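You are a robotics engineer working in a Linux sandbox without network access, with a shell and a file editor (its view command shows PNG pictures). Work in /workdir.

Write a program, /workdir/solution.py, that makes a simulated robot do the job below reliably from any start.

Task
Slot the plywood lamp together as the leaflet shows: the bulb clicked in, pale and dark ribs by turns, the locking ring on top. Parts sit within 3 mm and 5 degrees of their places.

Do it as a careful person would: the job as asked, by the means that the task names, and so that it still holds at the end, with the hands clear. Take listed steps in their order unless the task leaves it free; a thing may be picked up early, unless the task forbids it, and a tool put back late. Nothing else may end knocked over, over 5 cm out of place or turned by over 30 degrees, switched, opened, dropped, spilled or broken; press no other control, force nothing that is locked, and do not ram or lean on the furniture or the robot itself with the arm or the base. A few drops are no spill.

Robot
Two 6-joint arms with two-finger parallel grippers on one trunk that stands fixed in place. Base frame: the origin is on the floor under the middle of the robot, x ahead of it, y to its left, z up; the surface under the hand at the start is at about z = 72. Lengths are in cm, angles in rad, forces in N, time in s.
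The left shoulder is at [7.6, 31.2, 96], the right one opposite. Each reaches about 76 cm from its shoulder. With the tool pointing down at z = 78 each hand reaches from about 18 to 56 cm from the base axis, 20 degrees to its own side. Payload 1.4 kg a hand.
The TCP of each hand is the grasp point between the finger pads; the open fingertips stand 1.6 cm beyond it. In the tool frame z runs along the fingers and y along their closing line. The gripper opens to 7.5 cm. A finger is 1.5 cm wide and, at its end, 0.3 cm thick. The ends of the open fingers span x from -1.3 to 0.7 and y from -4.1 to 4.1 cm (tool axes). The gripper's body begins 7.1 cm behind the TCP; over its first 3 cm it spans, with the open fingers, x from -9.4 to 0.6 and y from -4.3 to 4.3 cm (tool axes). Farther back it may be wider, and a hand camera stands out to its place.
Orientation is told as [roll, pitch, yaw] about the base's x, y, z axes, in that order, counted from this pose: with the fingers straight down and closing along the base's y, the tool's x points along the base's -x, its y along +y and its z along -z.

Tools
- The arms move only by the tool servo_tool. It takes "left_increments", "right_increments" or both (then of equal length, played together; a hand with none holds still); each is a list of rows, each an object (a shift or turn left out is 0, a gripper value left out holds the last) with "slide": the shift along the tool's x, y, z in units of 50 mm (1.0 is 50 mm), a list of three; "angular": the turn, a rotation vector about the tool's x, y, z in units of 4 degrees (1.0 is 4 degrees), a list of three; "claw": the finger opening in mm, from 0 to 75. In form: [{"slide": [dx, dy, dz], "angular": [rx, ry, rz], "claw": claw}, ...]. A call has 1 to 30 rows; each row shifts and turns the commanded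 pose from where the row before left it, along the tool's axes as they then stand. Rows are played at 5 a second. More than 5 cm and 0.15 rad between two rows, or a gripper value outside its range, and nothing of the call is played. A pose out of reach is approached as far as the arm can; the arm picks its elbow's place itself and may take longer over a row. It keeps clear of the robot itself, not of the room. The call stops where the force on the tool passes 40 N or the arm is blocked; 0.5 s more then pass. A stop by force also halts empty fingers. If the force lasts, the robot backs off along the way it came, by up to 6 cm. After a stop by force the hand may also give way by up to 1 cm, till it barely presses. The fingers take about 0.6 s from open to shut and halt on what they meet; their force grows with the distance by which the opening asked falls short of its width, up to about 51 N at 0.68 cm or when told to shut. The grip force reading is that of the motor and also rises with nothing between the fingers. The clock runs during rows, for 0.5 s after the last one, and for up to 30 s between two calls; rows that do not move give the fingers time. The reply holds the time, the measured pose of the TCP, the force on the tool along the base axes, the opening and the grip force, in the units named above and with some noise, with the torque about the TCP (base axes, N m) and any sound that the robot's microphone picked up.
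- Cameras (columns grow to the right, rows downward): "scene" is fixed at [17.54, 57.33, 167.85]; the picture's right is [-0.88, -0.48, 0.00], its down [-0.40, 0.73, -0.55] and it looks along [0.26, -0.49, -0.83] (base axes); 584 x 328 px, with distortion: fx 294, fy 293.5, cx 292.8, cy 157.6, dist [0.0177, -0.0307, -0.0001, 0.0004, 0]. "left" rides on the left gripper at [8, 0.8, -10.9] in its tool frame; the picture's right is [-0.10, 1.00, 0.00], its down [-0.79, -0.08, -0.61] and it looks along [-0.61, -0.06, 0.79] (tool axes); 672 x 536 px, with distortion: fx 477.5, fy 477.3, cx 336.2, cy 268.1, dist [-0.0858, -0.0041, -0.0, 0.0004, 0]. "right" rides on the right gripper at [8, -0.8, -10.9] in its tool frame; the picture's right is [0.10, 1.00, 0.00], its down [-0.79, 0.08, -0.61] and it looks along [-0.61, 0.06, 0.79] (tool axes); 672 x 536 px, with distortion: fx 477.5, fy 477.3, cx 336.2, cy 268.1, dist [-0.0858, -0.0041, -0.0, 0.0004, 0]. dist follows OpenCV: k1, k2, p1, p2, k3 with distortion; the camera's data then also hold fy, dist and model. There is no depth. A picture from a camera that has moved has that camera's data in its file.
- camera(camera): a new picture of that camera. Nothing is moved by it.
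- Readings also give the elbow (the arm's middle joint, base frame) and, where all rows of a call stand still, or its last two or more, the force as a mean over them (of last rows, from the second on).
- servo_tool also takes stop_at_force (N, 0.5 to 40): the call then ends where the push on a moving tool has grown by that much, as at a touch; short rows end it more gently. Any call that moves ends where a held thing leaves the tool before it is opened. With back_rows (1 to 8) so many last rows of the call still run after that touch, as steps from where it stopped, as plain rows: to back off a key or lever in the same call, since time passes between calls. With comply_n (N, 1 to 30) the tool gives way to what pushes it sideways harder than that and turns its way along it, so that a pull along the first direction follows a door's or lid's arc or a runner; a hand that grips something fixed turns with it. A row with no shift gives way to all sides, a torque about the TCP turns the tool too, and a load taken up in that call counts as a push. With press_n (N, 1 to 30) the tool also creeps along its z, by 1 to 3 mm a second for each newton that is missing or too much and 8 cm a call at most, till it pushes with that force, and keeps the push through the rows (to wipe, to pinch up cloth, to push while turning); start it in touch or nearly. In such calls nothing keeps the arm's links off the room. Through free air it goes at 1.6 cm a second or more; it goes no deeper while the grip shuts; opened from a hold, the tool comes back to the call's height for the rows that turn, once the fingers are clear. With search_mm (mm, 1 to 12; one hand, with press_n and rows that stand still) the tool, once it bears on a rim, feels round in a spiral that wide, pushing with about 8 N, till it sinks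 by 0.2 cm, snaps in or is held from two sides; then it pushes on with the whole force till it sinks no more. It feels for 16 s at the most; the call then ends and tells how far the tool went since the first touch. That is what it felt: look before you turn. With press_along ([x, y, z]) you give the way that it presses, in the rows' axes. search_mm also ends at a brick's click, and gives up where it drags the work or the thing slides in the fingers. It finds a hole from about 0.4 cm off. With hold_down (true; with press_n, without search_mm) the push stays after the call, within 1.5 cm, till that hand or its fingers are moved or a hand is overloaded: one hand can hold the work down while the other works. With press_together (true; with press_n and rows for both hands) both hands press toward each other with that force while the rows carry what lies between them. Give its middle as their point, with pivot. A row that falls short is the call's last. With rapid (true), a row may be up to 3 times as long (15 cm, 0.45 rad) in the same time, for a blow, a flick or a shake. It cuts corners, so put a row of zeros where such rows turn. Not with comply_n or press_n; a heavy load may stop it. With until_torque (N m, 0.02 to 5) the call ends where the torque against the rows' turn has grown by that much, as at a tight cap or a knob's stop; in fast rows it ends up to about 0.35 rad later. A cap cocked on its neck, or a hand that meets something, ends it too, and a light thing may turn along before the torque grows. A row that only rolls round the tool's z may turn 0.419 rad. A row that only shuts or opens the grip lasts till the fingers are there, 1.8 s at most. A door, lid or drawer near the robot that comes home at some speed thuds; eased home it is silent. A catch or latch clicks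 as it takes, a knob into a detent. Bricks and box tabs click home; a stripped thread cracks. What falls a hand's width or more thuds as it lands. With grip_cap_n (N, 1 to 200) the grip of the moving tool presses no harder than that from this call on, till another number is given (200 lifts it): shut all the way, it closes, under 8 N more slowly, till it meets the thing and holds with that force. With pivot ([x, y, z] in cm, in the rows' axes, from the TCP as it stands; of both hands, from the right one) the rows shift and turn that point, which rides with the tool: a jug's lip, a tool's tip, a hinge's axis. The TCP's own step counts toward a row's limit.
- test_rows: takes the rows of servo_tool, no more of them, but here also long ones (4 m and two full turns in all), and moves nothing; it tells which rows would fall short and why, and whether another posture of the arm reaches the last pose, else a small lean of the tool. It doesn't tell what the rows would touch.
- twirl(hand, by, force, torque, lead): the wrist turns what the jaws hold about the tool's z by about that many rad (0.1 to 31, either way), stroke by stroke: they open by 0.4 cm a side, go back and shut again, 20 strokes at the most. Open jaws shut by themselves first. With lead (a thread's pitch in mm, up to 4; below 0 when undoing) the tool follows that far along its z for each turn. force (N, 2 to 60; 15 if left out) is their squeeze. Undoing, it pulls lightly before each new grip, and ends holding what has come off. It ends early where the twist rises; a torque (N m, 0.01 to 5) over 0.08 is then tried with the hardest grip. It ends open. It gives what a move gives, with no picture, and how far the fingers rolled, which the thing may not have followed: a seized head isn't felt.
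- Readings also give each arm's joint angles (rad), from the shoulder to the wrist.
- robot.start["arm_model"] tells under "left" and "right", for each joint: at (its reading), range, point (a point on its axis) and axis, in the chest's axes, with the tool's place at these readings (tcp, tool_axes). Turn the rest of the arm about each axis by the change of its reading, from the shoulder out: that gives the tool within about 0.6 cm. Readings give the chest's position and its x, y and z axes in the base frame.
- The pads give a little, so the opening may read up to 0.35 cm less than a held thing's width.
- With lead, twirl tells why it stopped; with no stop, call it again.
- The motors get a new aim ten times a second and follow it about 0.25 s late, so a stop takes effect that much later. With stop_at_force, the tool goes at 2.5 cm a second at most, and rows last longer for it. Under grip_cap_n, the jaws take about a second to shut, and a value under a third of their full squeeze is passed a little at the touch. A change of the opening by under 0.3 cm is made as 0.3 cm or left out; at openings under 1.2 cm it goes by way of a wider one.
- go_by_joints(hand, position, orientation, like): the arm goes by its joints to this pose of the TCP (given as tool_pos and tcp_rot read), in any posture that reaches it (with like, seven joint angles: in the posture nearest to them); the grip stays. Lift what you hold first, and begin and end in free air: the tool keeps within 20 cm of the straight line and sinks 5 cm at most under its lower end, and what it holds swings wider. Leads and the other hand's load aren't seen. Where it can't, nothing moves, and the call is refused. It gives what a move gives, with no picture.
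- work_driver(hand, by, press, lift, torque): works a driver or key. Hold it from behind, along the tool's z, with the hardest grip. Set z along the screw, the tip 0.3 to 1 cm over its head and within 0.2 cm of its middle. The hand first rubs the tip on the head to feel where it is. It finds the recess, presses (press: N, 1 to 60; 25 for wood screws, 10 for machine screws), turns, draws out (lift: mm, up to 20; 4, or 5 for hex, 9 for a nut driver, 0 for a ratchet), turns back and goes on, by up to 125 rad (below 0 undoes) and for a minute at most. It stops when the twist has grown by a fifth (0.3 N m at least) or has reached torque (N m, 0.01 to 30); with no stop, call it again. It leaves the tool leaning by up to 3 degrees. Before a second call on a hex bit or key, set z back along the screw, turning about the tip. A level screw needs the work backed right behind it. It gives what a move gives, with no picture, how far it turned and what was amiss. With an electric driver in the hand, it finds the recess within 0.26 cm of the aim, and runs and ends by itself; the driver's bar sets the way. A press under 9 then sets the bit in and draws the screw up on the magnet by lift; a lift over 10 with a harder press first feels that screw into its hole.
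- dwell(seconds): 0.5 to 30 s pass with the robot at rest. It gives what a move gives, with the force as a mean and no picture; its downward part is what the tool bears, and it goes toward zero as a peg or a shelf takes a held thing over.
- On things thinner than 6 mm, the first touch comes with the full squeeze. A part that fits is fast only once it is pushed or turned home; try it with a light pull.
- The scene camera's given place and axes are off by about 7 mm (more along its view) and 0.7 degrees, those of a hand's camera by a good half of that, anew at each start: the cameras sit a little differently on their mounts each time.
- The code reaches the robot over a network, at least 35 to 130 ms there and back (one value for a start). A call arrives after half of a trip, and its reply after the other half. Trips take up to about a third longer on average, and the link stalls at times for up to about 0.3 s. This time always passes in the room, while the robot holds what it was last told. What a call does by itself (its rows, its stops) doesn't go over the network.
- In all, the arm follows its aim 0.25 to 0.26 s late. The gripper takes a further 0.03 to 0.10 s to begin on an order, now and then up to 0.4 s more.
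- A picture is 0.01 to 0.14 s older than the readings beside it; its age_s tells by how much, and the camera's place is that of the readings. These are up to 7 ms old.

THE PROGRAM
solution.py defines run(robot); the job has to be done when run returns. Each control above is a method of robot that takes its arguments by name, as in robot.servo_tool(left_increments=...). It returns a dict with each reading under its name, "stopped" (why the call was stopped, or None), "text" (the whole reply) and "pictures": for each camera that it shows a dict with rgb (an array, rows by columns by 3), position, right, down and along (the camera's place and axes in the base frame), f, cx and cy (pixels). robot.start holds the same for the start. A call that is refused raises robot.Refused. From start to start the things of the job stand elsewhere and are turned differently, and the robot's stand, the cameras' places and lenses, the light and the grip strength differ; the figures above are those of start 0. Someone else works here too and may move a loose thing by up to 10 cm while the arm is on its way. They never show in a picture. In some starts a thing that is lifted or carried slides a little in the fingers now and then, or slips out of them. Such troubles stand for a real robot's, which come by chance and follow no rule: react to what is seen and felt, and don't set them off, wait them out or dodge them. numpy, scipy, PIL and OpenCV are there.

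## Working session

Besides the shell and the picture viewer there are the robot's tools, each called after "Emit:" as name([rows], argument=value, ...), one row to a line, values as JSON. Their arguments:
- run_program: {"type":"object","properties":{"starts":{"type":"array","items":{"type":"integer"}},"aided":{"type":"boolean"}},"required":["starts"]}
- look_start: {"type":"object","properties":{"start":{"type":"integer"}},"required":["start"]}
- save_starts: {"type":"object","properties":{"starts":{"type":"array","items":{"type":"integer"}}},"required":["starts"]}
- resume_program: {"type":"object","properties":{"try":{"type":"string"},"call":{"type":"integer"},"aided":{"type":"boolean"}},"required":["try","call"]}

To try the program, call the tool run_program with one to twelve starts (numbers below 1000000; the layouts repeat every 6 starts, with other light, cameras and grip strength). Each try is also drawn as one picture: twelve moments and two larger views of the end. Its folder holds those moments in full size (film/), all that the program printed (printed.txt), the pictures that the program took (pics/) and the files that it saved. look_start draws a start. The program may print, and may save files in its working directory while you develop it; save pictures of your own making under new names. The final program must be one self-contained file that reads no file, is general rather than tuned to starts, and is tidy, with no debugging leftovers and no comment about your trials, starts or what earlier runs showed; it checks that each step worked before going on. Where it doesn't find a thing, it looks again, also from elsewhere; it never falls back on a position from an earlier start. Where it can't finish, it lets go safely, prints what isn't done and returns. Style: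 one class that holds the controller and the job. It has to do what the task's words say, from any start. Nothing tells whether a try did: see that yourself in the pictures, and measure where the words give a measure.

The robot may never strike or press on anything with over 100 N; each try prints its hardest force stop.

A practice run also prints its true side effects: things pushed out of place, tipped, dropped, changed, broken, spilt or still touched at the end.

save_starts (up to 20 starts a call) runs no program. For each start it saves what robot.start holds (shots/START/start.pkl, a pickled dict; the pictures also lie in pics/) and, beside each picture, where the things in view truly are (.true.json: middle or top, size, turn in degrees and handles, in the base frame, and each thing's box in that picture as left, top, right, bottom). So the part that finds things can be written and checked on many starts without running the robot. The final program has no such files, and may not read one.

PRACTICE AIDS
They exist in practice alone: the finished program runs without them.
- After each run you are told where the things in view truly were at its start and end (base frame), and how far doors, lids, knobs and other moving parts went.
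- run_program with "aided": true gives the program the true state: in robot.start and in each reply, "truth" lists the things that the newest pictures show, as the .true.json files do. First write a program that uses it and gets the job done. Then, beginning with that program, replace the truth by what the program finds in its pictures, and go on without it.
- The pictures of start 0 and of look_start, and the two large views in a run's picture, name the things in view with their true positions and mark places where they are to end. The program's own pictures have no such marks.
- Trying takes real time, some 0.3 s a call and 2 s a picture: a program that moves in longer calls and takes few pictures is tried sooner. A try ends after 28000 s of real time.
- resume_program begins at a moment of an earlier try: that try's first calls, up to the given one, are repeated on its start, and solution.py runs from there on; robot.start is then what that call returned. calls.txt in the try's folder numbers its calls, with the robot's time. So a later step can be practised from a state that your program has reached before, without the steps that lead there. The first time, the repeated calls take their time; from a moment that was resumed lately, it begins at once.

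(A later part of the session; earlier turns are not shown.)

```bash
cd /workdir; cut -c1-200 runs/012_start0/log.txt
```

```text
  74  l at [30.21 41.85 96.92] lag [ 0.21 -0.14 -0.08 -0.27 -0.11 -0.3 ] F [-2.9, -3.2, -2.9] w 7.51  
  75  r at [ 29.92 -42.04  97.11] lag [-0.08 -0.04  0.11 -0.2   0.13 -0.21] F [-3.5, 1.8, -0.8] w 3.98  
  76  l at [33.04 29.07 98.83] lag [ 0.04  0.08 -0.17 -0.33  0.52 -0.24] F [0.3, 0.4, -0.2] w 7.51  
   locate rack_outline 77 r 25 [  1.87  -3.34  -0.41   0.1    0.35 -12.74] 370 0.94
[ 54.31  26.37  73.64 167.26   0.36] 13.196113348007202
  78  r at [ 32.93 -28.93  99.13] lag [-0.07  0.07  0.13  0.4   0.6  -0.03] F [-0.2, 0.4, -0.7] w 7.47  
   locate rack_outline 79 r 25 [ 0.54 -2.24 -0.1  -0.82 -0.4   8.75] 323 0.84
[  52.88  -31.42   73.86 -171.25    0.91] 16.063780784606934
  80  l at [29.87 42.01 97.17] lag [-0.13  0.    0.16  0.33  0.05  0.08] F [-1.2, -0.6, -0.1] w 7.51  
  81  r at [ 46.7  -12.41 103.95] lag [ 0.05 -0.19  0.3  -0.05 -0.45 -0.72] F [-2.0, -0.3, -1.1] w 7.47  
   locate tube_outline 82 r 14 [-0.   -0.15 -0.07 -0.09 -0.09 -0.  ] 100 1.0
  83  r at [58.96 -6.99 87.96] lag [-0.03 -0.09  0.5   0.18 -0.05 -0.08] F [0.0, -0.1, -0.3] w 7.47  
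   locate tube_outline 84 r 1.0 [ 0.02  0.19  0.04 -0.12 -0.1  -0.  ] 37 0.93
  85  r at [61.84 -6.09 85.11] lag [ 0.04  0.15  0.44  0.52 -0.29 -0.25] F [0.3, 0.7, 0.3] w 7.47  
  86  r at [62.54 -6.28 83.97] lag [ 0.08 -0.02  0.44  0.07  0.01 -0.32] F [-2.4, -0.7, -0.5] w 7.47  
   locate tube_outline 87 r 1.0 [ 0.15 -0.18 -0.09 -0.15  0.65 -0.  ] 37 0.88
  88  r at [62.74 -6.33 84.18] lag [ 0.13 -0.03  0.3  -0.09 -0.14  0.  ] F [-2.0, -0.1, -0.8] w 7.47  
  89  r at [62.68 -6.34 83.96] lag [ 0.2  -0.07  0.38 -0.26 -0.29 -0.08] F [0.5, 0.5, 1.9] w 7.47  
  90 grip r at [62.57 -6.33 83.74] lag [ 0.09 -0.06  0.16 -0.1  -0.03  0.01] F [-0.1, 0.4, -0.1] w 4.91  
held [ 0.04  0.02  0.14 -0.01 -0.11 -0.01]
  92  r at [62.23 -6.52 90.39] lag [-0.26 -0.26 -1.19 -0.86  1.54  0.05] F [0.2, 0.0, -2.4] w 4.91  
  93  r at [43.08 -4.74 90.48] lag [-0.2  -0.36 -0.79 -0.96  1.37 -0.5 ] F [1.5, 1.0, -0.8] w 4.91  
  94  l at [32.76  9.98 97.87] lag [-0.09  0.3  -0.1   0.09  0.4   0.55] F [-1.1, 0.5, -0.2] w 7.51  
   locate <lambda> 95 r 1.2 [ 0.01 -0.04 -0.11 -0.09  0.54 -0.  ] 225 1.0
   measure tube 95 [-0.36  0.    0.01 -0.43 -0.74 -0.  ] 42 0.86 in foot [-0.39 -0.48 20.23 31.4   1.09]
{'name': 'diffuser tube', 'centre': [43.3, -5.2, 86.6], 'size': [5.0, 5.0, 16.0], 'yaw': -82.0, 'tilt': 1, 'foot_top_z': [78.6, 94.7]}
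  96  r at [43.29 -4.44 87.69] lag [-0.24 -0.23 -0.17 -0.67  0.65 -0.29] F [0.1, -0.1, -0.1] w 4.91  
   locate <lambda> 97 r 1.2 [ 0.    0.02 -0.09 -0.12  0.53  0.02] 216 1.0
   measure tube 97 [-0.01 -0.17 -0.02  0.45 -0.08  0.  ] 37 0.82 in foot [-0.12 -0.31 17.42 31.61  0.83]
{'name': 'diffuser tube', 'centre': [43.5, -4.9, 83.9], 'size': [5.0, 5.0, 16.0], 'yaw': -81.0, 'tilt': 1, 'foot_top_z': [75.9, 92.0]}
MARK tube call 98
  99  r at [43.23 -4.39 87.16] lag [-0.25 -0.27 -0.21 -0.34  0.87 -0.16] F [1.4, 0.9, -1.0] w 4.91  
  100  r at [43.46 -4.11 86.93] lag [-0.26 -0.27 -0.26 -0.67  1.16 -0.32] F [-0.7, -0.7, 0.6] w 4.91  
  101  r at [43.49 -4.09 86.77] lag [-0.25 -0.24 -0.06 -0.68  1.03 -0.45] F [0.0, -0.2, -0.5] w 4.91  
   >  [ 0.05 -0.    0.5  -0.08 -0.11 -0.13]
   >  [-0.05 -0.09 -0.58 -0.15  0.01  0.19]
True
   > end [-0.05 -0.09 -0.58 -0.15  0.01  0.19]
  103  r at [43.33 -4.2  84.88] lag [ 0.57  0.33  0.84  0.81 -1.36 -0.24] F [-0.7, -0.4, -0.2] w 4.91  
   > press [-0.25 -0.03 -1.39 -0.15  0.4   0.25]
  104  r at [43.44 -4.22 84.68] lag [ 0.68  0.31  1.45  0.94 -1.61 -0.3 ] F [-1.0, -0.7, 5.6] w 4.91  
   > press [-0.1  -0.1  -1.58 -0.15  0.12  0.19]
  105  r at [43.43 -4.18 84.68] lag [ 0.67  0.35  1.64  1.   -1.7  -0.18] F [-1.6, -1.3, 5.6] w 4.91  
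   > press [-0.07 -0.07 -1.59 -0.15  0.01  0.3 ]
{'name': 'diffuser tube', 'centre': [43.7, -4.6, 81.0], 'size': [5.0, 5.0, 16.0], 'yaw': -81.0, 'tilt': 0, 'foot_top_z': [73.0, 89.0]}
  107  r at [43.51 -4.23 84.78] lag [ 0.08 -0.05  0.1  -0.01 -0.14 -0.2 ] F [-0.3, 0.7, -0.7] w 4.91  
  108 grip r at [43.49 -4.21 84.76] lag [ 0.06 -0.03  0.08 -0.01 -0.14 -0.2 ] F [-0.6, 0.0, -0.7] w 7.51  
  109  r at [39.45 -6.5  89.88] lag [ 0.24  0.12  0.17  0.13 -0.26  0.05] F [1.5, 0.8, -0.1] w 7.51  
{'name': 'diffuser tube', 'centre': [43.7, -4.6, 81.0], 'size': [5.0, 5.0, 16.0], 'yaw': -81.0, 'tilt': 0, 'foot_top_z': [73.0, 89.0]}
MARK tubedone call 111
  112  r at [ 29.97 -29.1   95.14] lag [ 0.1   0.15  0.14 -0.1  -0.23 -0.43] F [-0.9, 0.7, 0.2] w 7.51  
   locate wheel_outline 113 r 14 [-0.04 -0.62 -0.08 -0.72  0.12  0.14] 162 1.0
  114  r at [ 34.6  -30.22  80.49] lag [ 0.2   0.04  0.41  0.23 -0.21 -0.12] F [-0.4, 0.2, 0.6] w 4.19  
   locate wheel_outline 115 r 1.0 [ 0.01  0.14 -0.09 -0.17 -0.02 -0.15] 142 0.99
  116  r at [ 35.67 -30.18  76.51] lag [ 0.04 -0.    0.32  0.13 -0.27 -0.32] F [-0.1, 0.6, 1.8] w 4.19  
  117  r at [ 35.65 -30.17  75.15] lag [-0.26  0.02  0.24  0.16  0.54 -0.39] F [-1.5, 0.6, -0.9] w 4.19  
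   locate wheel_outline 118 r 1.0 [-0.01  0.14 -0.04  0.02 -0.05  0.25] 145 0.99
  119  r at [ 35.7  -30.12  75.2 ] lag [-0.24 -0.07  0.01  0.13  0.63 -0.36] F [-2.1, 0.6, 0.3] w 4.19  
  120  r at [ 35.95 -30.    75.22] lag [-0.22 -0.02  0.03  0.13  0.57 -0.18] F [1.1, 0.4, -0.7] w 4.19  
  121 grip r at [ 35.96 -30.01  75.22] lag [-0.21 -0.03  0.03  0.13  0.57 -0.18] F [0.8, -0.5, -0.8] w 2.03  
  123  r at [ 36.13 -30.04  95.72] lag [-0.04 -0.05 -0.28  0.14  0.62 -0.3 ] F [-0.3, -0.3, -1.4] w 2.03  
yaw 43.926289236837604 [43.32 -4.35 89.6  58.12  0.  ]
  124  r at [43.56 -4.64 95.63] lag [ 0.26 -0.34  0.    0.16 -0.19 -0.65] F [2.1, 0.6, -0.4] w 2.03  
   locate <lambda> 125 r 1.2 [-0.    0.   -0.09 -0.12  0.53  0.01] 209 1.0
   measure wheel 125 [-0.11  0.1   0.07 -0.    0.3  -0.43] 140 0.99 in foot [ 0.13 -0.37 19.27 58.92  0.09]
{'name': 'notched wheel', 'centre': [43.9, -5.0, 94.0], 'size': [13.0, 13.0, 3.4], 'yaw': -33.0, 'tilt': 0, 'foot_top_z': [92.2, 95.7]}
MARK wheel call 126
  127  l at [33.63  8.54 94.56] lag [-0.03  0.02 -0.17  0.64  0.18  0.02] F [0.8, -0.1, 0.2] w 7.51  
```

```bash
cd /workdir && ls dev runs && wc -l dev/*.py && cat dev/p1_geom.py
```

```text
dev:
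__pycache__
build.sh
ctl.py
dbg.py
kin.py
lamp.py
meas.py
mont.py
p1_geom.py
p2_vision.py
p3_parts.py
p4_ctl.py
p5_job.py
vis.py

runs:
002_start0
003_start0
004_start0
005_start0
005_start1
005_start9
006_start0
007_start0
008_start0
009_start0
010_start0
011_start0
012_start0
    60 dev/ctl.py
    99 dev/dbg.py
    39 dev/kin.py
   874 dev/lamp.py
    27 dev/meas.py
    10 dev/mont.py
   146 dev/p1_geom.py
   184 dev/p2_vision.py
   205 dev/p3_parts.py
   207 dev/p4_ctl.py
   132 dev/p5_job.py
    80 dev/vis.py
  2063 total
from types import SimpleNamespace

import cv2
import numpy as np
from scipy.ndimage import map_coordinates
from scipy.optimize import least_squares
from scipy.spatial.transform import Rotation

HANDS = ("left", "right")
OTHER = {"left": "right", "right": "left"}
SIDE = {"left": 1, "right": -1}
JOINTS = [0, 1, 3, 4, 5, 6]  # the third of the seven readings is a dummy
STIFFNESS = np.array([80.0, 80, 80, 15, 12, 12])  # of the joints, N m per rad
EX, EY, EZ = np.eye(3)
TOOL_DOWN = np.diag([-1.0, 1.0, -1.0])
TABLE = 72.0
CLEAR = 95.0  # an empty hand at this height passes over every part

# ------------------------------------------------------------------ poses (4 x 4, cm)


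def turn(vector):
    """Rotation matrix of a rotation vector."""
    return cv2.Rodrigues(np.asarray(vector, float))[0]


def pose_of(place=(0, 0, 0), axes=None):
    pose = np.eye(4)
    pose[:3, 3] = place
    if axes is not None:
        pose[:3, :3] = axes
    return pose


def shift(x=0.0, y=0.0, z=0.0):
    return pose_of((x, y, z))


def spin(degrees, axis=EZ):
    return pose_of(axes=turn(np.radians(degrees) * axis))


def tool_at(place, yaw=0.0, tilt=0.0):
    """Tool pose whose fingers point down and, by `tilt` degrees, toward the bearing `yaw`."""
    return pose_of(place) @ spin(yaw) @ spin(-tilt, EY) @ pose_of(axes=TOOL_DOWN)


def inverse(pose):
    return pose_of(-pose[:3, :3].T @ pose[:3, 3], pose[:3, :3].T)


def carry(pose, points):
    return np.asarray(points, float) @ pose[:3, :3].T + pose[:3, 3]


def step_of(vector):
    """Pose of a shift and a rotation vector, six numbers in all."""
    return pose_of(vector[:3], turn(vector[3:]))


def gap(start, end):
    """The six numbers that lead from one pose to another, in the first one's axes."""
    relative = inverse(start) @ end
    return np.r_[relative[:3, 3], Rotation.from_matrix(relative[:3, :3]).as_rotvec()]


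def between(start, end, share):
    return start @ step_of(gap(start, end) * share)


def bearing(vector):
    return np.degrees(np.arctan2(vector[1], vector[0]))


def heading(degrees):
    return np.array([np.cos(np.radians(degrees)), np.sin(np.radians(degrees)), 0.0])


def wrap(degrees, period=360.0):
    return (degrees + period / 2) % period - period / 2


def upright(pose, height=None):
    """The same place and heading with the z axis vertical."""
    place = np.r_[pose[:2, 3], pose[2, 3] if height is None else height]
    return pose_of(place) @ spin(bearing(pose[:2, 0] + [pose[1, 1], -pose[0, 1]]))


def square(axes):
    """The rotation matrix nearest to rounded axes."""
    left, _, right = np.linalg.svd(axes)
    return left @ right


# ------------------------------------------------------------------ arm kinematics


def chain_of(start, hand):
    model = start["arm_model"][hand]
    chest = pose_of(start["chest position"], square(np.array(start["chest axes"]).T))
    axes = np.array(model["axis"])[JOINTS] @ chest[:3, :3].T
    return SimpleNamespace(
        zero=np.array(model["at"])[JOINTS], limits=np.array(model["range"])[JOINTS],
        points=carry(chest, np.array(model["point"])[JOINTS]),
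        axes=axes / np.linalg.norm(axes, axis=1)[:, None],
        tool=chest @ pose_of(model["tcp"], square(np.array(model["tool_axes"]).T)))


def forward(chain, joints):
    """Tool pose, and a point on and the direction of each joint's axis."""
    rotation, offset = np.eye(3), np.zeros(3)
    points, axes = np.zeros((2, 6, 3))
    for i in range(6):
        points[i], axes[i] = rotation @ chain.points[i] + offset, rotation @ chain.axes[i]
        bend = turn(axes[i] * (joints[i] - chain.zero[i]))
        rotation, offset = bend @ rotation, bend @ (offset - points[i]) + points[i]
    return pose_of(offset, rotation) @ chain.tool, points, axes


def solve_joints(chain, goal, joints=(0, 0.6, 1.3, 0.9, 1.57, 0)):
    """Joint angles for a tool pose and their least distance from a limit (negative: out of reach)."""
    joints = np.array(joints, float)
    weights = np.array([1, 1, 1, 20, 20, 20])
    for _ in range(50):
        pose, points, axes = forward(chain, joints)
        error = (gap(pose, goal).reshape(2, 3) @ pose[:3, :3].T).ravel() * weights
        if error @ error < 1e-6:
            break
        jacobian = np.c_[np.cross(axes, pose[:3, 3] - points), axes].T * weights[:, None]
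        change = np.linalg.solve(jacobian.T @ jacobian + 0.3 * np.eye(6), jacobian.T @ error)
        joints += change * min(1.0, 0.4 / np.abs(change).max())
        joints[2] = max(joints[2], 0.0)
    margin = np.minimum(joints - chain.limits[:, 0], chain.limits[:, 1] - joints).min()
    return joints, margin if error @ error < 0.01 else -1.0


def flex(chain, joints, faults):
    """True tool pose in the frame of the read one, from six joint offsets and four sags."""
    pose, points, axes = forward(chain, joints)
    hand = 0.75 * points[5] + 0.25 * pose[:3, 3]
    masses = np.array([[0, 0, 0], [1, 0.8, 1], [1, 0.8, 0], [1, 0, 0], [1, 0, 0], [0, 0, 0]])
    levers = masses @ np.array([hand, points[3], points[2]]) - masses.sum(1)[:, None] * points
    torques = levers[:, 0] * axes[:, 1] - levers[:, 1] * axes[:, 0]
    sag = np.r_[0, faults[6:] / [100, 50, 10, 10], 0] * torques
    return inverse(pose) @ forward(chain, joints + faults[:6] + sag)[0]
```

```bash
cd /workdir && cat dev/p2_vision.py dev/p3_parts.py
```

```text
# ------------------------------------------------------------------ pictures and edge fitting
# An outline is an array with one row per edge point: place (3), tangent (3), the direction
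# toward the brighter or warmer side (3), and which of the following the edge shows in.

BRIGHT, WARM, EITHER, PALE = range(4)  # brighter, warmer, any change, brighter or warmer
GRIPPER_ROW = 425  # the gripper's body covers the picture from this row on


def camera_pose(picture):
    return pose_of(picture["position"], square(np.array([picture[k] for k in ("right", "down", "along")]).T))


def view_of(picture):
    rgb = picture["rgb"].astype(np.float32)
    grey = cv2.GaussianBlur(cv2.cvtColor(rgb, cv2.COLOR_RGB2GRAY), (0, 0), 0.6)
    warm = 250 * (0.7 * rgb[..., 0] + 0.3 * rgb[..., 1] - rgb[..., 2]) / (rgb.max(2) + 60)
    return SimpleNamespace(
        rgb=rgb, layers=(grey, cv2.GaussianBlur(warm, (0, 0), 0.9)), told=camera_pose(picture),
        lens=np.array([[picture["f"], 0, picture["cx"]], [0, picture["fy"], picture["cy"]], [0, 0, 1.0]]),
        dist=np.array(picture["dist"], float), free=np.ones(grey.shape, np.uint8), responses=None)


def pixels(view, points):
    """Pixels of points given in the camera's frame."""
    depth = np.maximum(points[..., 2], 0.5)
    x, y = points[..., 0] / depth, points[..., 1] / depth
    k1, k2, p1, p2, k3 = view.dist
    rr = np.minimum(x * x + y * y, 2.0)
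    gain = 1 + rr * (k1 + rr * (k2 + rr * k3))
    u = x * gain + 2 * p1 * x * y + p2 * (rr + 2 * x * x)
    v = y * gain + 2 * p2 * x * y + p1 * (rr + 2 * y * y)
    return np.stack([view.lens[0, 0] * u + view.lens[0, 2], view.lens[1, 1] * v + view.lens[1, 2]], -1)


def project(view, points):
    return pixels(view, carry(inverse(view.pose), points))


def is_free(view, uv):
    """Which pixels lie in the picture and are not known to be covered."""
    height, width = view.free.shape
    u = np.clip(uv[..., 0] + 0.5, 0, width - 1).astype(int)
    v = np.clip(uv[..., 1] + 0.5, 0, height - 1).astype(int)
    return (view.free[v, u] > 0) & (u > 2) & (v > 2) & (u < width - 3) & (v < height - 3)


def covered(view, solids, margin=3):
    """A copy of the view with convex solids (arrays of points) marked as covering it."""
    free = view.free.copy()
    for solid in solids:
        hull = cv2.convexHull(np.clip(project(view, solid), -3000, 3000).astype(np.int32))
        cv2.fillConvexPoly(free, hull, 0)
        cv2.polylines(free, [hull], True, 0, 2 * margin + 1)
    return SimpleNamespace(**{**vars(view), "free": free})


def line(start, end, count, side, layer=BRIGHT):
    start, end = np.array(start, float), np.array(end, float)
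    share = (np.arange(count)[:, None] + 0.7) / (count + 0.4)
    rest = np.r_[(end - start) / np.linalg.norm(end - start), side, layer]
    return np.c_[start + share * (end - start), np.tile(rest, (count, 1))]


def arc(radius, height, degrees, outward, layer=BRIGHT):
    """Points of a level circle; `outward` is 1 if the outside is the brighter side, else -1."""
    angles = np.radians(np.asarray(degrees, float))
    out = np.c_[np.cos(angles), np.sin(angles), 0 * angles]
    return np.c_[radius * out + height * EZ, np.cross(EZ, out), outward * out, np.full(len(out), layer)]


def placed(pose, outline):
    axes = pose[:3, :3].T
    return np.c_[carry(pose, outline[:, :3]), outline[:, 3:6] @ axes, outline[:, 6:9] @ axes, outline[:, 9]]


def draw(view, outline, relative):
    """Pixels and unit normals (toward the brighter side) of an outline posed in the camera's frame."""
    axes = relative[:3, :3].T
    points = carry(relative, outline[:, :3])
    uv = pixels(view, points)
    along = pixels(view, points + 0.01 * outline[:, 3:6] @ axes) - uv
    aside = pixels(view, points + 0.01 * outline[:, 6:9] @ axes) - uv
    normal = along[..., ::-1] * [1, -1] / (np.linalg.norm(along, axis=-1, keepdims=True) + 1e-9)
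    return uv, normal * np.where((normal * aside).sum(-1, keepdims=True) < 0, -1, 1)


def find_edges(view, outline, relative, reach):
    """For the outline's visible points, the nearest fitting edges within `reach` pixels."""
    uv, normal = draw(view, outline, relative)
    seen = is_free(view, uv)
    outline, uv, normal = outline[seen], uv[seen], normal[seen]
    offsets = np.arange(-reach - 1.0, reach + 1.1, 0.5)
    spots = uv[:, None] + offsets[:, None] * normal[:, None]
    grey, warm = (map_coordinates(layer, [spots[..., 1], spots[..., 0]], order=1, mode="nearest")
                  for layer in view.layers)
    grey, warm = grey[:, 2:] - grey[:, :-2], warm[:, 2:] - warm[:, :-2]
    slope = np.choose(outline[:, 9:].astype(int), [grey, warm, np.hypot(grey, warm), np.maximum(grey, warm)])
    before, middle, after = slope[:, :-2], slope[:, 1:-1], slope[:, 2:]
    peaks = (middle >= before) & (middle > after) & (middle > 3.5) & is_free(view, spots[:, 2:-2])
    merit = np.where(peaks, np.sqrt(np.abs(middle)) * np.exp(-0.7 * (offsets[2:-2] / reach) ** 2), 0)
    best = np.arange(len(uv)), merit.argmax(1)
    bend = np.minimum(before[best] - 2 * middle[best] + after[best], -1e-6)
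    offset = offsets[2:-2][best[1]] + 0.5 * np.clip(0.5 * (before[best] - after[best]) / bend, -0.5, 0.5)
    found = merit[best] > 0
    return SimpleNamespace(points=outline[found, :3], normal=normal[found], seen=len(uv),
                           target=(uv + offset[:, None] * normal)[found])


def fit(views, outline_of, guess, slack, reaches=(8, 5, 3, 2)):
    """Refine a thing's pose until its outline lies on the edges of the pictures.

    `outline_of(eye)` gives the outline as seen from a place in the thing's frame; `slack` says how
    far the pose may differ from the guess (x, y, z in cm, then turns about them in degrees)."""
    stiffness = np.diag(1 / (np.array(slack) * np.r_[1, 1, 1, np.radians([1, 1, 1])]) ** 2)
    pose = guess
    for reach in reaches:
        marks = [find_edges(view, outline_of((inverse(pose) @ view.pose)[:3, 3]), inverse(view.pose) @ pose, reach)
                 for view in views]
        for _ in range(4):
            rows, misses = [], []
            for view, mark in zip(views, marks):
                relative = inverse(view.pose) @ pose
                points = carry(relative, mark.points)
                uv = pixels(view, points)
                pull = np.stack([((pixels(view, points + 1e-3 * axis) - uv) * mark.normal).sum(1) / 1e-3
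                                 for axis in relative[:3, :3].T], 1)
                rows.append(np.c_[pull, np.cross(mark.points, pull)])
                misses.append(((mark.target - uv) * mark.normal).sum(1))
            rows, misses = np.vstack(rows), np.concatenate(misses)
            scale = 0.2 * reach + 0.1
            weights = 1 / (1 + (misses / scale) ** 2) / (scale + 0.3) ** 2
            normal_matrix = rows.T @ (weights[:, None] * rows) + stiffness
            change = rows.T @ (weights * misses) + stiffness @ gap(pose, guess)
            pose = pose @ step_of(np.linalg.solve(normal_matrix, change))
    hits, seen = int((np.abs(misses) < 1.0).sum()), sum(mark.seen for mark in marks)
    return SimpleNamespace(pose=pose, hits=hits, seen=seen, share=hits / max(seen, 1))


def edge_responses(view):
    """For each kind of edge and 16 directions: how clearly such an edge shows near each pixel."""
    if view.responses is None:
        slopes = [cv2.resize(np.dstack(np.gradient(cv2.GaussianBlur(layer, (0, 0), 0.7))[::-1]), None, fx=0.5,
                             fy=0.5, interpolation=cv2.INTER_AREA) for layer in view.layers]
        maps = np.zeros((4, 16) + slopes[0].shape[:2], np.float32)
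        for layer, slope in enumerate(slopes):
            strength = np.linalg.norm(slope, axis=2) + 1e-6
            for k in range(16):
                agreement = np.maximum(slope @ heading(22.5 * k)[:2] / strength, 0) ** 8
                near = cv2.dilate((agreement * np.clip(strength / 4 - 0.3, 0, 1)).astype(np.float32), np.ones((3, 3)))
                maps[layer, k] = cv2.GaussianBlur(near, (0, 0), 0.7)
        maps[PALE] = maps[:2].max(0)
        maps[EITHER] = np.maximum(maps[PALE], np.roll(maps[PALE], 8, 0))
        view.responses = maps
    return view.responses


def search(view, outline_of, middle, radius, yaws=(0,), pitch=0.35, count=3):
    """The likeliest few poses of a thing within `radius` of the pose `middle`, turned by one of `yaws`."""
    maps = edge_responses(view)
    steps = pitch * np.arange(-(radius // pitch), radius // pitch + 1)
    spots = np.stack(np.meshgrid(steps, steps, [0.0]), -1).reshape(-1, 3)
    spots = spots[np.linalg.norm(spots, axis=1) <= radius]
    to_camera = inverse(view.pose) @ middle
    seen_at = carry(to_camera, spots)
    spots = spots[(np.abs(seen_at[:, :2]) < 0.8 * seen_at[:, 2:] + 8).all(1)]
    tiles = np.round(spots[:, :2] / 7) @ [1000, 1]
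    found = []
    for tile in np.unique(tiles):
        group = spots[tiles == tile]
        centre = group.mean(0)
        offsets = ((group - centre) @ to_camera[:3, :3].T).astype(np.float32)
        for yaw in yaws:
            relative = to_camera @ pose_of(centre) @ spin(yaw)
            outline = outline_of(inverse(relative)[:3, 3])
            outline = outline[np.linspace(0, len(outline) - 1, min(len(outline), 80)).astype(int)]
            normal = draw(view, outline, relative)[1]
            direction = np.round(np.arctan2(normal[:, 1], normal[:, 0]) * 8 / np.pi).astype(int) % 16
            uv = pixels(view, carry(relative, outline[:, :3]).astype(np.float32) + offsets[:, None])
            seen = is_free(view, uv)
            u, v = (np.where(seen, uv[..., k] / 2, 0).astype(int) for k in (0, 1))
            score = (maps[outline[:, 9].astype(int), direction, v, u] * seen).sum(1) / (seen.sum(1) + 0.3 * len(outline))
            found.append((score.max(), middle @ pose_of(group[score.argmax()]) @ spin(yaw)))
    return [pose for _, pose in sorted(found, key=lambda item: -item[0])[:count]]

# ------------------------------------------------------------------ the parts' shapes (cm)

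FOOT_RADIUS, FOOT_HEIGHT = 9.5, 2.4
RECESS_RADIUS, RECESS_DEPTH, PIN_TOP = 2.52, 1.4, -0.55
SLOT_INNER, SLOT_OUTER, SLOT_WIDTH = 5.39, 8.41, 0.42
BULB_RADIUS, BULB_HEIGHT = 1.4, 4.7
TUBE_RADIUS, TUBE_BORE, TUBE_LENGTH = 2.5, 2.15, 16.0
WHEEL_RADIUS, WHEEL_DISC, WHEEL_PLUG = 6.5, 0.6, 0.8
KNOB_RADIUS, KNOB_HEIGHT = 1.08, 2.0
RING_OUTER, RING_INNER, RING_THICKNESS = 8.3, 6.67, 0.6
RACK_HEIGHT, RACK_PITCH = 2.0, 3.6
RACK_BACK, RACK_FRONT, RACK_END = 3.6, 10.52, 11.15
RIB_THICKNESS = 0.4
# A rib's corners as distance from the lamp's axis and height above the foot.
RIB_TAB = [(5.2, 0), (5.4, 0), (5.4, -1.3), (5.6, -1.5), (8.2, -1.5), (8.4, -1.3), (8.4, 0), (9.1, 0)]
RIB_BODY = [(9.1, 0), (9.85, 2.2), (10.22, 4.4), (10.3, 6.7), (9.97, 9.3), (9.27, 12), (7.93, 15.75), (6.6, 15.75),
            (6.6, 16.6), (6.1, 17.4), (5.2, 17.4), (5.2, 13.5), (6.15, 11.5), (6.95, 9.2), (7.3, 7), (7.1, 5.2),
            (6.3, 2.5), (5.2, 0)]
AROUND = np.arange(0, 360, 6.0)


def finger_outline(opening):
    """Silhouette of both fingers in the tool's frame."""
    one = placed(shift(y=opening / 2), np.vstack([
        line((0.56, 0.335, 1.27), (0.57, 0.69, -0.8), 10, EY), line((0.61, 0.59, -0.83), (0.635, 1.85, -3.9), 10, EY),
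        line((-0.36, 0.02, 1.61), (0.57, 0.03, 1.63), 8, -EY), line((-3.29, 0.09, -1.47), (-0.55, 0, 1.62), 10, -EY)]))
    return np.vstack([one, placed(pose_of(axes=np.diag([1, -1, 1])), one)])


def finger_solids(opening):
    corners = np.array([(0.65, 0, 1.65), (0.65, 0.35, 1.65), (-0.6, 0, 1.65), (0.7, 0, -7), (0.7, 2.7, -5.8),
                        (-7.5, 0, -6), (-7.5, 1.5, -6)]) + [0, opening / 2, 0]
    return [corners, corners * [1, -1, 1]]


def hand_solids(opening):
    body = [(x, y, z) for x in (-9.4, 2) for y in (-5, 5) for z in (-7, -10)]
    wrist = [(x, y, z) for x in (-4, 4) for y in (-4, 4) for z in (-10, -24)]
    camera = [(x, y, z) for x in (2, 10) for y in (-2.5, 2.5) for z in (-9, -13)]
    return finger_solids(opening) + [np.array(box, float) for box in (body, wrist, camera)]


def cylinder(radius, low, high):
    return np.vstack([arc(radius, height, AROUND[::3], 1)[:, :3] for height in (low, high)])


def foot_outline(eye, slots=range(12), recess=True):
    """The foot's frame lies in the middle of its top face, x along slot 0."""
    half = SLOT_WIDTH / 2
    slot = np.vstack([line((SLOT_INNER, half, 0), (SLOT_OUTER, half, 0), 7, EY),
                      line((SLOT_INNER, -half, 0), (SLOT_OUTER, -half, 0), 7, -EY),
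                      arc(SLOT_INNER, 0, [0], -1), arc(SLOT_OUTER, 0, [0], 1)])
    near = np.array([heading(angle) @ eye > FOOT_RADIUS + 1 for angle in AROUND])
    far = np.array([heading(angle) @ eye < FOOT_RADIUS - 1 for angle in AROUND])
    pieces = [placed(spin(30 * k), slot) for k in slots]
    pieces += [arc(FOOT_RADIUS, 0, AROUND[near], -1), arc(FOOT_RADIUS, 0, AROUND[far], -1, PALE)]
    return np.vstack(pieces + [arc(RECESS_RADIUS, 0, AROUND[::2], 1)] * recess)


def flanks(radius, low, high, eye, count, layer=EITHER):
    """The two sides of an upright cylinder's silhouette."""
    half = np.degrees(np.arccos(min(radius / np.hypot(*eye[:2]), 1)))
    outs = [heading(bearing(eye) + half), heading(bearing(eye) - half)]
    return np.vstack([line(radius * out + low * EZ, radius * out + high * EZ, count, out, layer) for out in outs])


def bulb_outline(eye):
    """The bulb's frame lies in the middle of its underside."""
    middle = (BULB_HEIGHT - BULB_RADIUS) * EZ
    distance = np.linalg.norm(eye - middle)
    toward, side = (eye - middle) / distance, heading(bearing(eye) + 90)
    angles = np.radians(np.arange(-84, 85, 7.0))[:, None]
    out = np.cos(angles) * np.cross(toward, side) + np.sin(angles) * side
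    lean = BULB_RADIUS / distance
    dome = np.c_[middle + BULB_RADIUS * (lean * toward + np.sqrt(1 - lean ** 2) * out), np.cross(toward, out), -out,
                 np.full(len(out), PALE)]
    return np.vstack([dome, arc(BULB_RADIUS, 2.95, bearing(eye) + np.arange(-70, 71, 7), -1, WARM)])


def bulb_base_outline(eye):
    """What shows of a bulb between the fingers."""
    return np.vstack([flanks(BULB_RADIUS, 0, 1.5, eye, 5),
                      arc(BULB_RADIUS - 0.03, 0, bearing(eye) + np.arange(-60, 61, 5), 1, EITHER)])


def tube_outline(eye):
    """The tube's frame lies in the middle of its upper end."""
    pieces = [flanks(TUBE_RADIUS, -TUBE_LENGTH + 0.3, -0.3, eye, 20),
              arc(TUBE_RADIUS, -TUBE_LENGTH, bearing(eye) + np.arange(-60, 61, 10), 1, EITHER)]
    if eye[2] > 0.2 * np.hypot(*eye[:2]):
        return np.vstack(pieces + [arc(TUBE_RADIUS, 0, AROUND[::2], -1), arc(TUBE_BORE, 0, AROUND[::2], 1)])
    return np.vstack(pieces + [arc(TUBE_RADIUS, 0, bearing(eye) + np.arange(-60, 61, 10), 1, EITHER)])


def wheel_outline(eye):
    """The wheel's frame lies in the middle of its disc's top face, x along notch 0."""
    notch = [arc(5.15, 0, [0], -1, EITHER)]
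    for side in (1, -1):
        notch += [line((5.15, 0.23 * side, 0), (6.08, 0.23 * side, 0), 3, side * EY, EITHER),
                  line((6.08, 0.23 * side, 0), (6.48, 0.45 * side, 0), 1, side * EY, EITHER)]
    notch = np.vstack(notch)
    pieces = [placed(spin(30 * k), notch) for k in range(12)]
    for k in range(12):
        layer = BRIGHT if heading(30 * k + 15) @ eye > WHEEL_RADIUS + 2 else PALE
        pieces.append(arc(WHEEL_RADIUS, 0, 30 * k + np.arange(7, 24, 4), -1, layer))
    return np.vstack(pieces + [flanks(KNOB_RADIUS, 0.2, KNOB_HEIGHT - 0.4, eye, 4, BRIGHT),
                               arc(KNOB_RADIUS, 0, bearing(eye) + np.arange(-60, 61, 20), 1)])


def ring_outline(eye):
    """The ring's frame lies in the middle of its top face."""
    nearness = np.array([heading(angle) @ eye for angle in AROUND])
    return np.vstack([arc(RING_OUTER, 0, AROUND[nearness < RING_OUTER], -1, WARM),
                      arc(RING_OUTER, 0, AROUND[nearness > RING_OUTER + 4], -1),
                      arc(RING_INNER, 0, AROUND[nearness > RING_INNER], 1, WARM),
                      arc(RING_INNER, 0, AROUND[nearness < RING_INNER - 4], 1)])


def rib_outline(eye, tab=False):
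    """A rib's frame is that of the foot with the rib in slot 0; a rack's that of a rib in its middle."""
    half, pieces = RIB_THICKNESS / 2, []
    corners = np.insert(RIB_TAB[:-1] * tab + RIB_BODY, 1, 0, axis=1).astype(float)
    for start, end in zip(corners, corners[1:]):
        out = np.cross(EY, end - start)
        count = int(np.linalg.norm(end - start) / 0.4 + 0.5)
        for side in (1, -1):
            faces_eye, face_shows = out @ (eye - start) > 0, side * eye[1] > half
            if faces_eye or face_shows:
                brighter = side * EY if faces_eye else out
                pieces.append(line(start + side * half * EY, end + side * half * EY, count, brighter))
    for corner in corners[[4, 5] if tab else [0]]:
        ray = (corner - eye)[[0, 2]]
        if not tab or (ray[1] / ray[0] > 1) == (corner[0] < 8.3):
            pieces.append(line(corner - 0.15 * EY, corner + 0.15 * EY, 4, -EZ))
    return np.vstack(pieces)


def rack_place(index):
    return shift(y=RACK_PITCH * (index - 2.5))


def rack_outline(eye, ribs=range(6)):
    pieces = [line((RACK_FRONT, -RACK_END, 0), (RACK_FRONT, RACK_END, 0), 40, -EX),
              line((RACK_BACK, -RACK_END, 0), (RACK_BACK, RACK_END, 0), 30, EX, WARM)]
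    for side in (1, -1):
        corner = np.array([RACK_FRONT, side * RACK_END, 0])
        pieces.append(line((RACK_BACK, side * RACK_END, 0), corner, 16, -side * EY, WARM))
        pieces.append(line(corner, corner - RACK_HEIGHT * EZ, 6, side * EY))
    for index in ribs:
        place = rack_place(index)
        pieces.append(placed(place, rib_outline(eye - place[:3, 3])[::3]))
    return np.vstack(pieces)


def kind_of(name, outline, solids, level, slack, yaws=(0,), least=30):
    """What is known of a kind of part: `level` is its frame's height where it lies at first."""
    return SimpleNamespace(name=name, outline=outline, solids=solids, level=level, slack=slack, yaws=yaws, least=least)


RIB_SOLIDS = [np.array([(r, y, h) for r, h in piece for y in (-0.2, 0.2)])
              for piece in (RIB_TAB[1:-1], RIB_BODY[:4] + RIB_BODY[-4:], RIB_BODY[3:-3])]
BULB = kind_of("bulb", bulb_outline, [cylinder(BULB_RADIUS, 0, BULB_HEIGHT)], TABLE, (0.5, 0.5, 0.15, 0.1, 0.1, 0.01), least=25)
TUBE = kind_of("tube", tube_outline, [cylinder(TUBE_RADIUS, -TUBE_LENGTH, 0)], TABLE + TUBE_LENGTH, (0.5, 0.5, 0.5, 0.7, 0.7, 0.01))
WHEEL = kind_of("wheel", wheel_outline, [cylinder(WHEEL_RADIUS, -WHEEL_DISC, 0), cylinder(KNOB_RADIUS, 0, KNOB_HEIGHT)],
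                TABLE + WHEEL_DISC + WHEEL_PLUG, (0.5, 0.5, 0.5, 1, 1, 3), range(-12, 13, 6), 60)
RING = kind_of("ring", ring_outline, [], TABLE + 1.6, (0.5, 0.5, 0.5, 1, 1, 0.01), least=40)
RACK = kind_of("rack", rack_outline, [], TABLE + RACK_HEIGHT, (1, 1, 0.7, 1, 1, 3), range(-8, 9, 4), 80)
RIB = kind_of("rib", lambda eye: rib_outline(eye, tab=True), RIB_SOLIDS, None, (0.5, 0.05, 0.5, 0.3, 3, 0.3))


def spot_foot(view):
    """Find the bare foot by its slots, even if the camera's pose is off by some degrees."""
    grey = view.layers[BRIGHT]
    ground = cv2.morphologyEx(grey, cv2.MORPH_CLOSE, np.ones((15, 15)))
    dark = ((grey < 0.6 * ground) & (ground > 90) & (view.free > 0)).astype(np.uint8)
    middles, ends = [], []
    for contour in cv2.findContours(dark, cv2.RETR_LIST, cv2.CHAIN_APPROX_NONE)[0]:
        if 20 < len(contour) < 300:
            rays = cv2.undistortPoints(contour.astype(float), view.lens, view.dist)[:, 0]
            rays = np.c_[rays, np.ones(len(rays))] @ view.pose[:3, :3].T
            spots = view.pose[:3, 3] + rays * (TABLE + FOOT_HEIGHT - view.pose[2, 3]) / np.minimum(rays[:, 2:], -0.05)
            middle = spots.mean(0)
            axes = np.linalg.svd(spots - middle, full_matrices=False)[2]
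            length, width = np.ptp((spots - middle) @ axes[:2].T, axis=0)
            if 2.2 < length < 4.2 and width < 0.9:
                middles += [middle, middle]
                ends += [middle + 6.9 * axes[0], middle - 6.9 * axes[0]]
    if not ends:
        return None
    middles, ends = np.array(middles), np.array(ends)
    close = np.linalg.norm(ends[:, None] - ends, axis=2) < 2.0
    members = close[close.sum(1).argmax()]
    if members.sum() < 5:
        return None
    centre, middles = ends[members].mean(0), middles[members]
    angles = np.radians([bearing(middle - centre) for middle in middles])
    yaw = np.angle(np.exp(12j * angles).sum()) / 12
    model = np.array([6.9 * heading(30 * k) for k in np.round((angles - yaw) * 6 / np.pi)])
    guess, target = pose_of(centre) @ spin(np.degrees(yaw)), project(view, middles)
    change = least_squares(lambda x: np.r_[(project(view, carry(guess @ step_of(x), model)) - target).ravel(), 8 * x[3:]],
                           np.zeros(6), loss="soft_l1").x
    result = fit([view], foot_outline, guess @ step_of(change), (3, 3, 3, 8, 8, 8), (6, 4, 3, 2, 2))
    return result.pose if result.share > 0.6 and result.hits > 90 else None
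```

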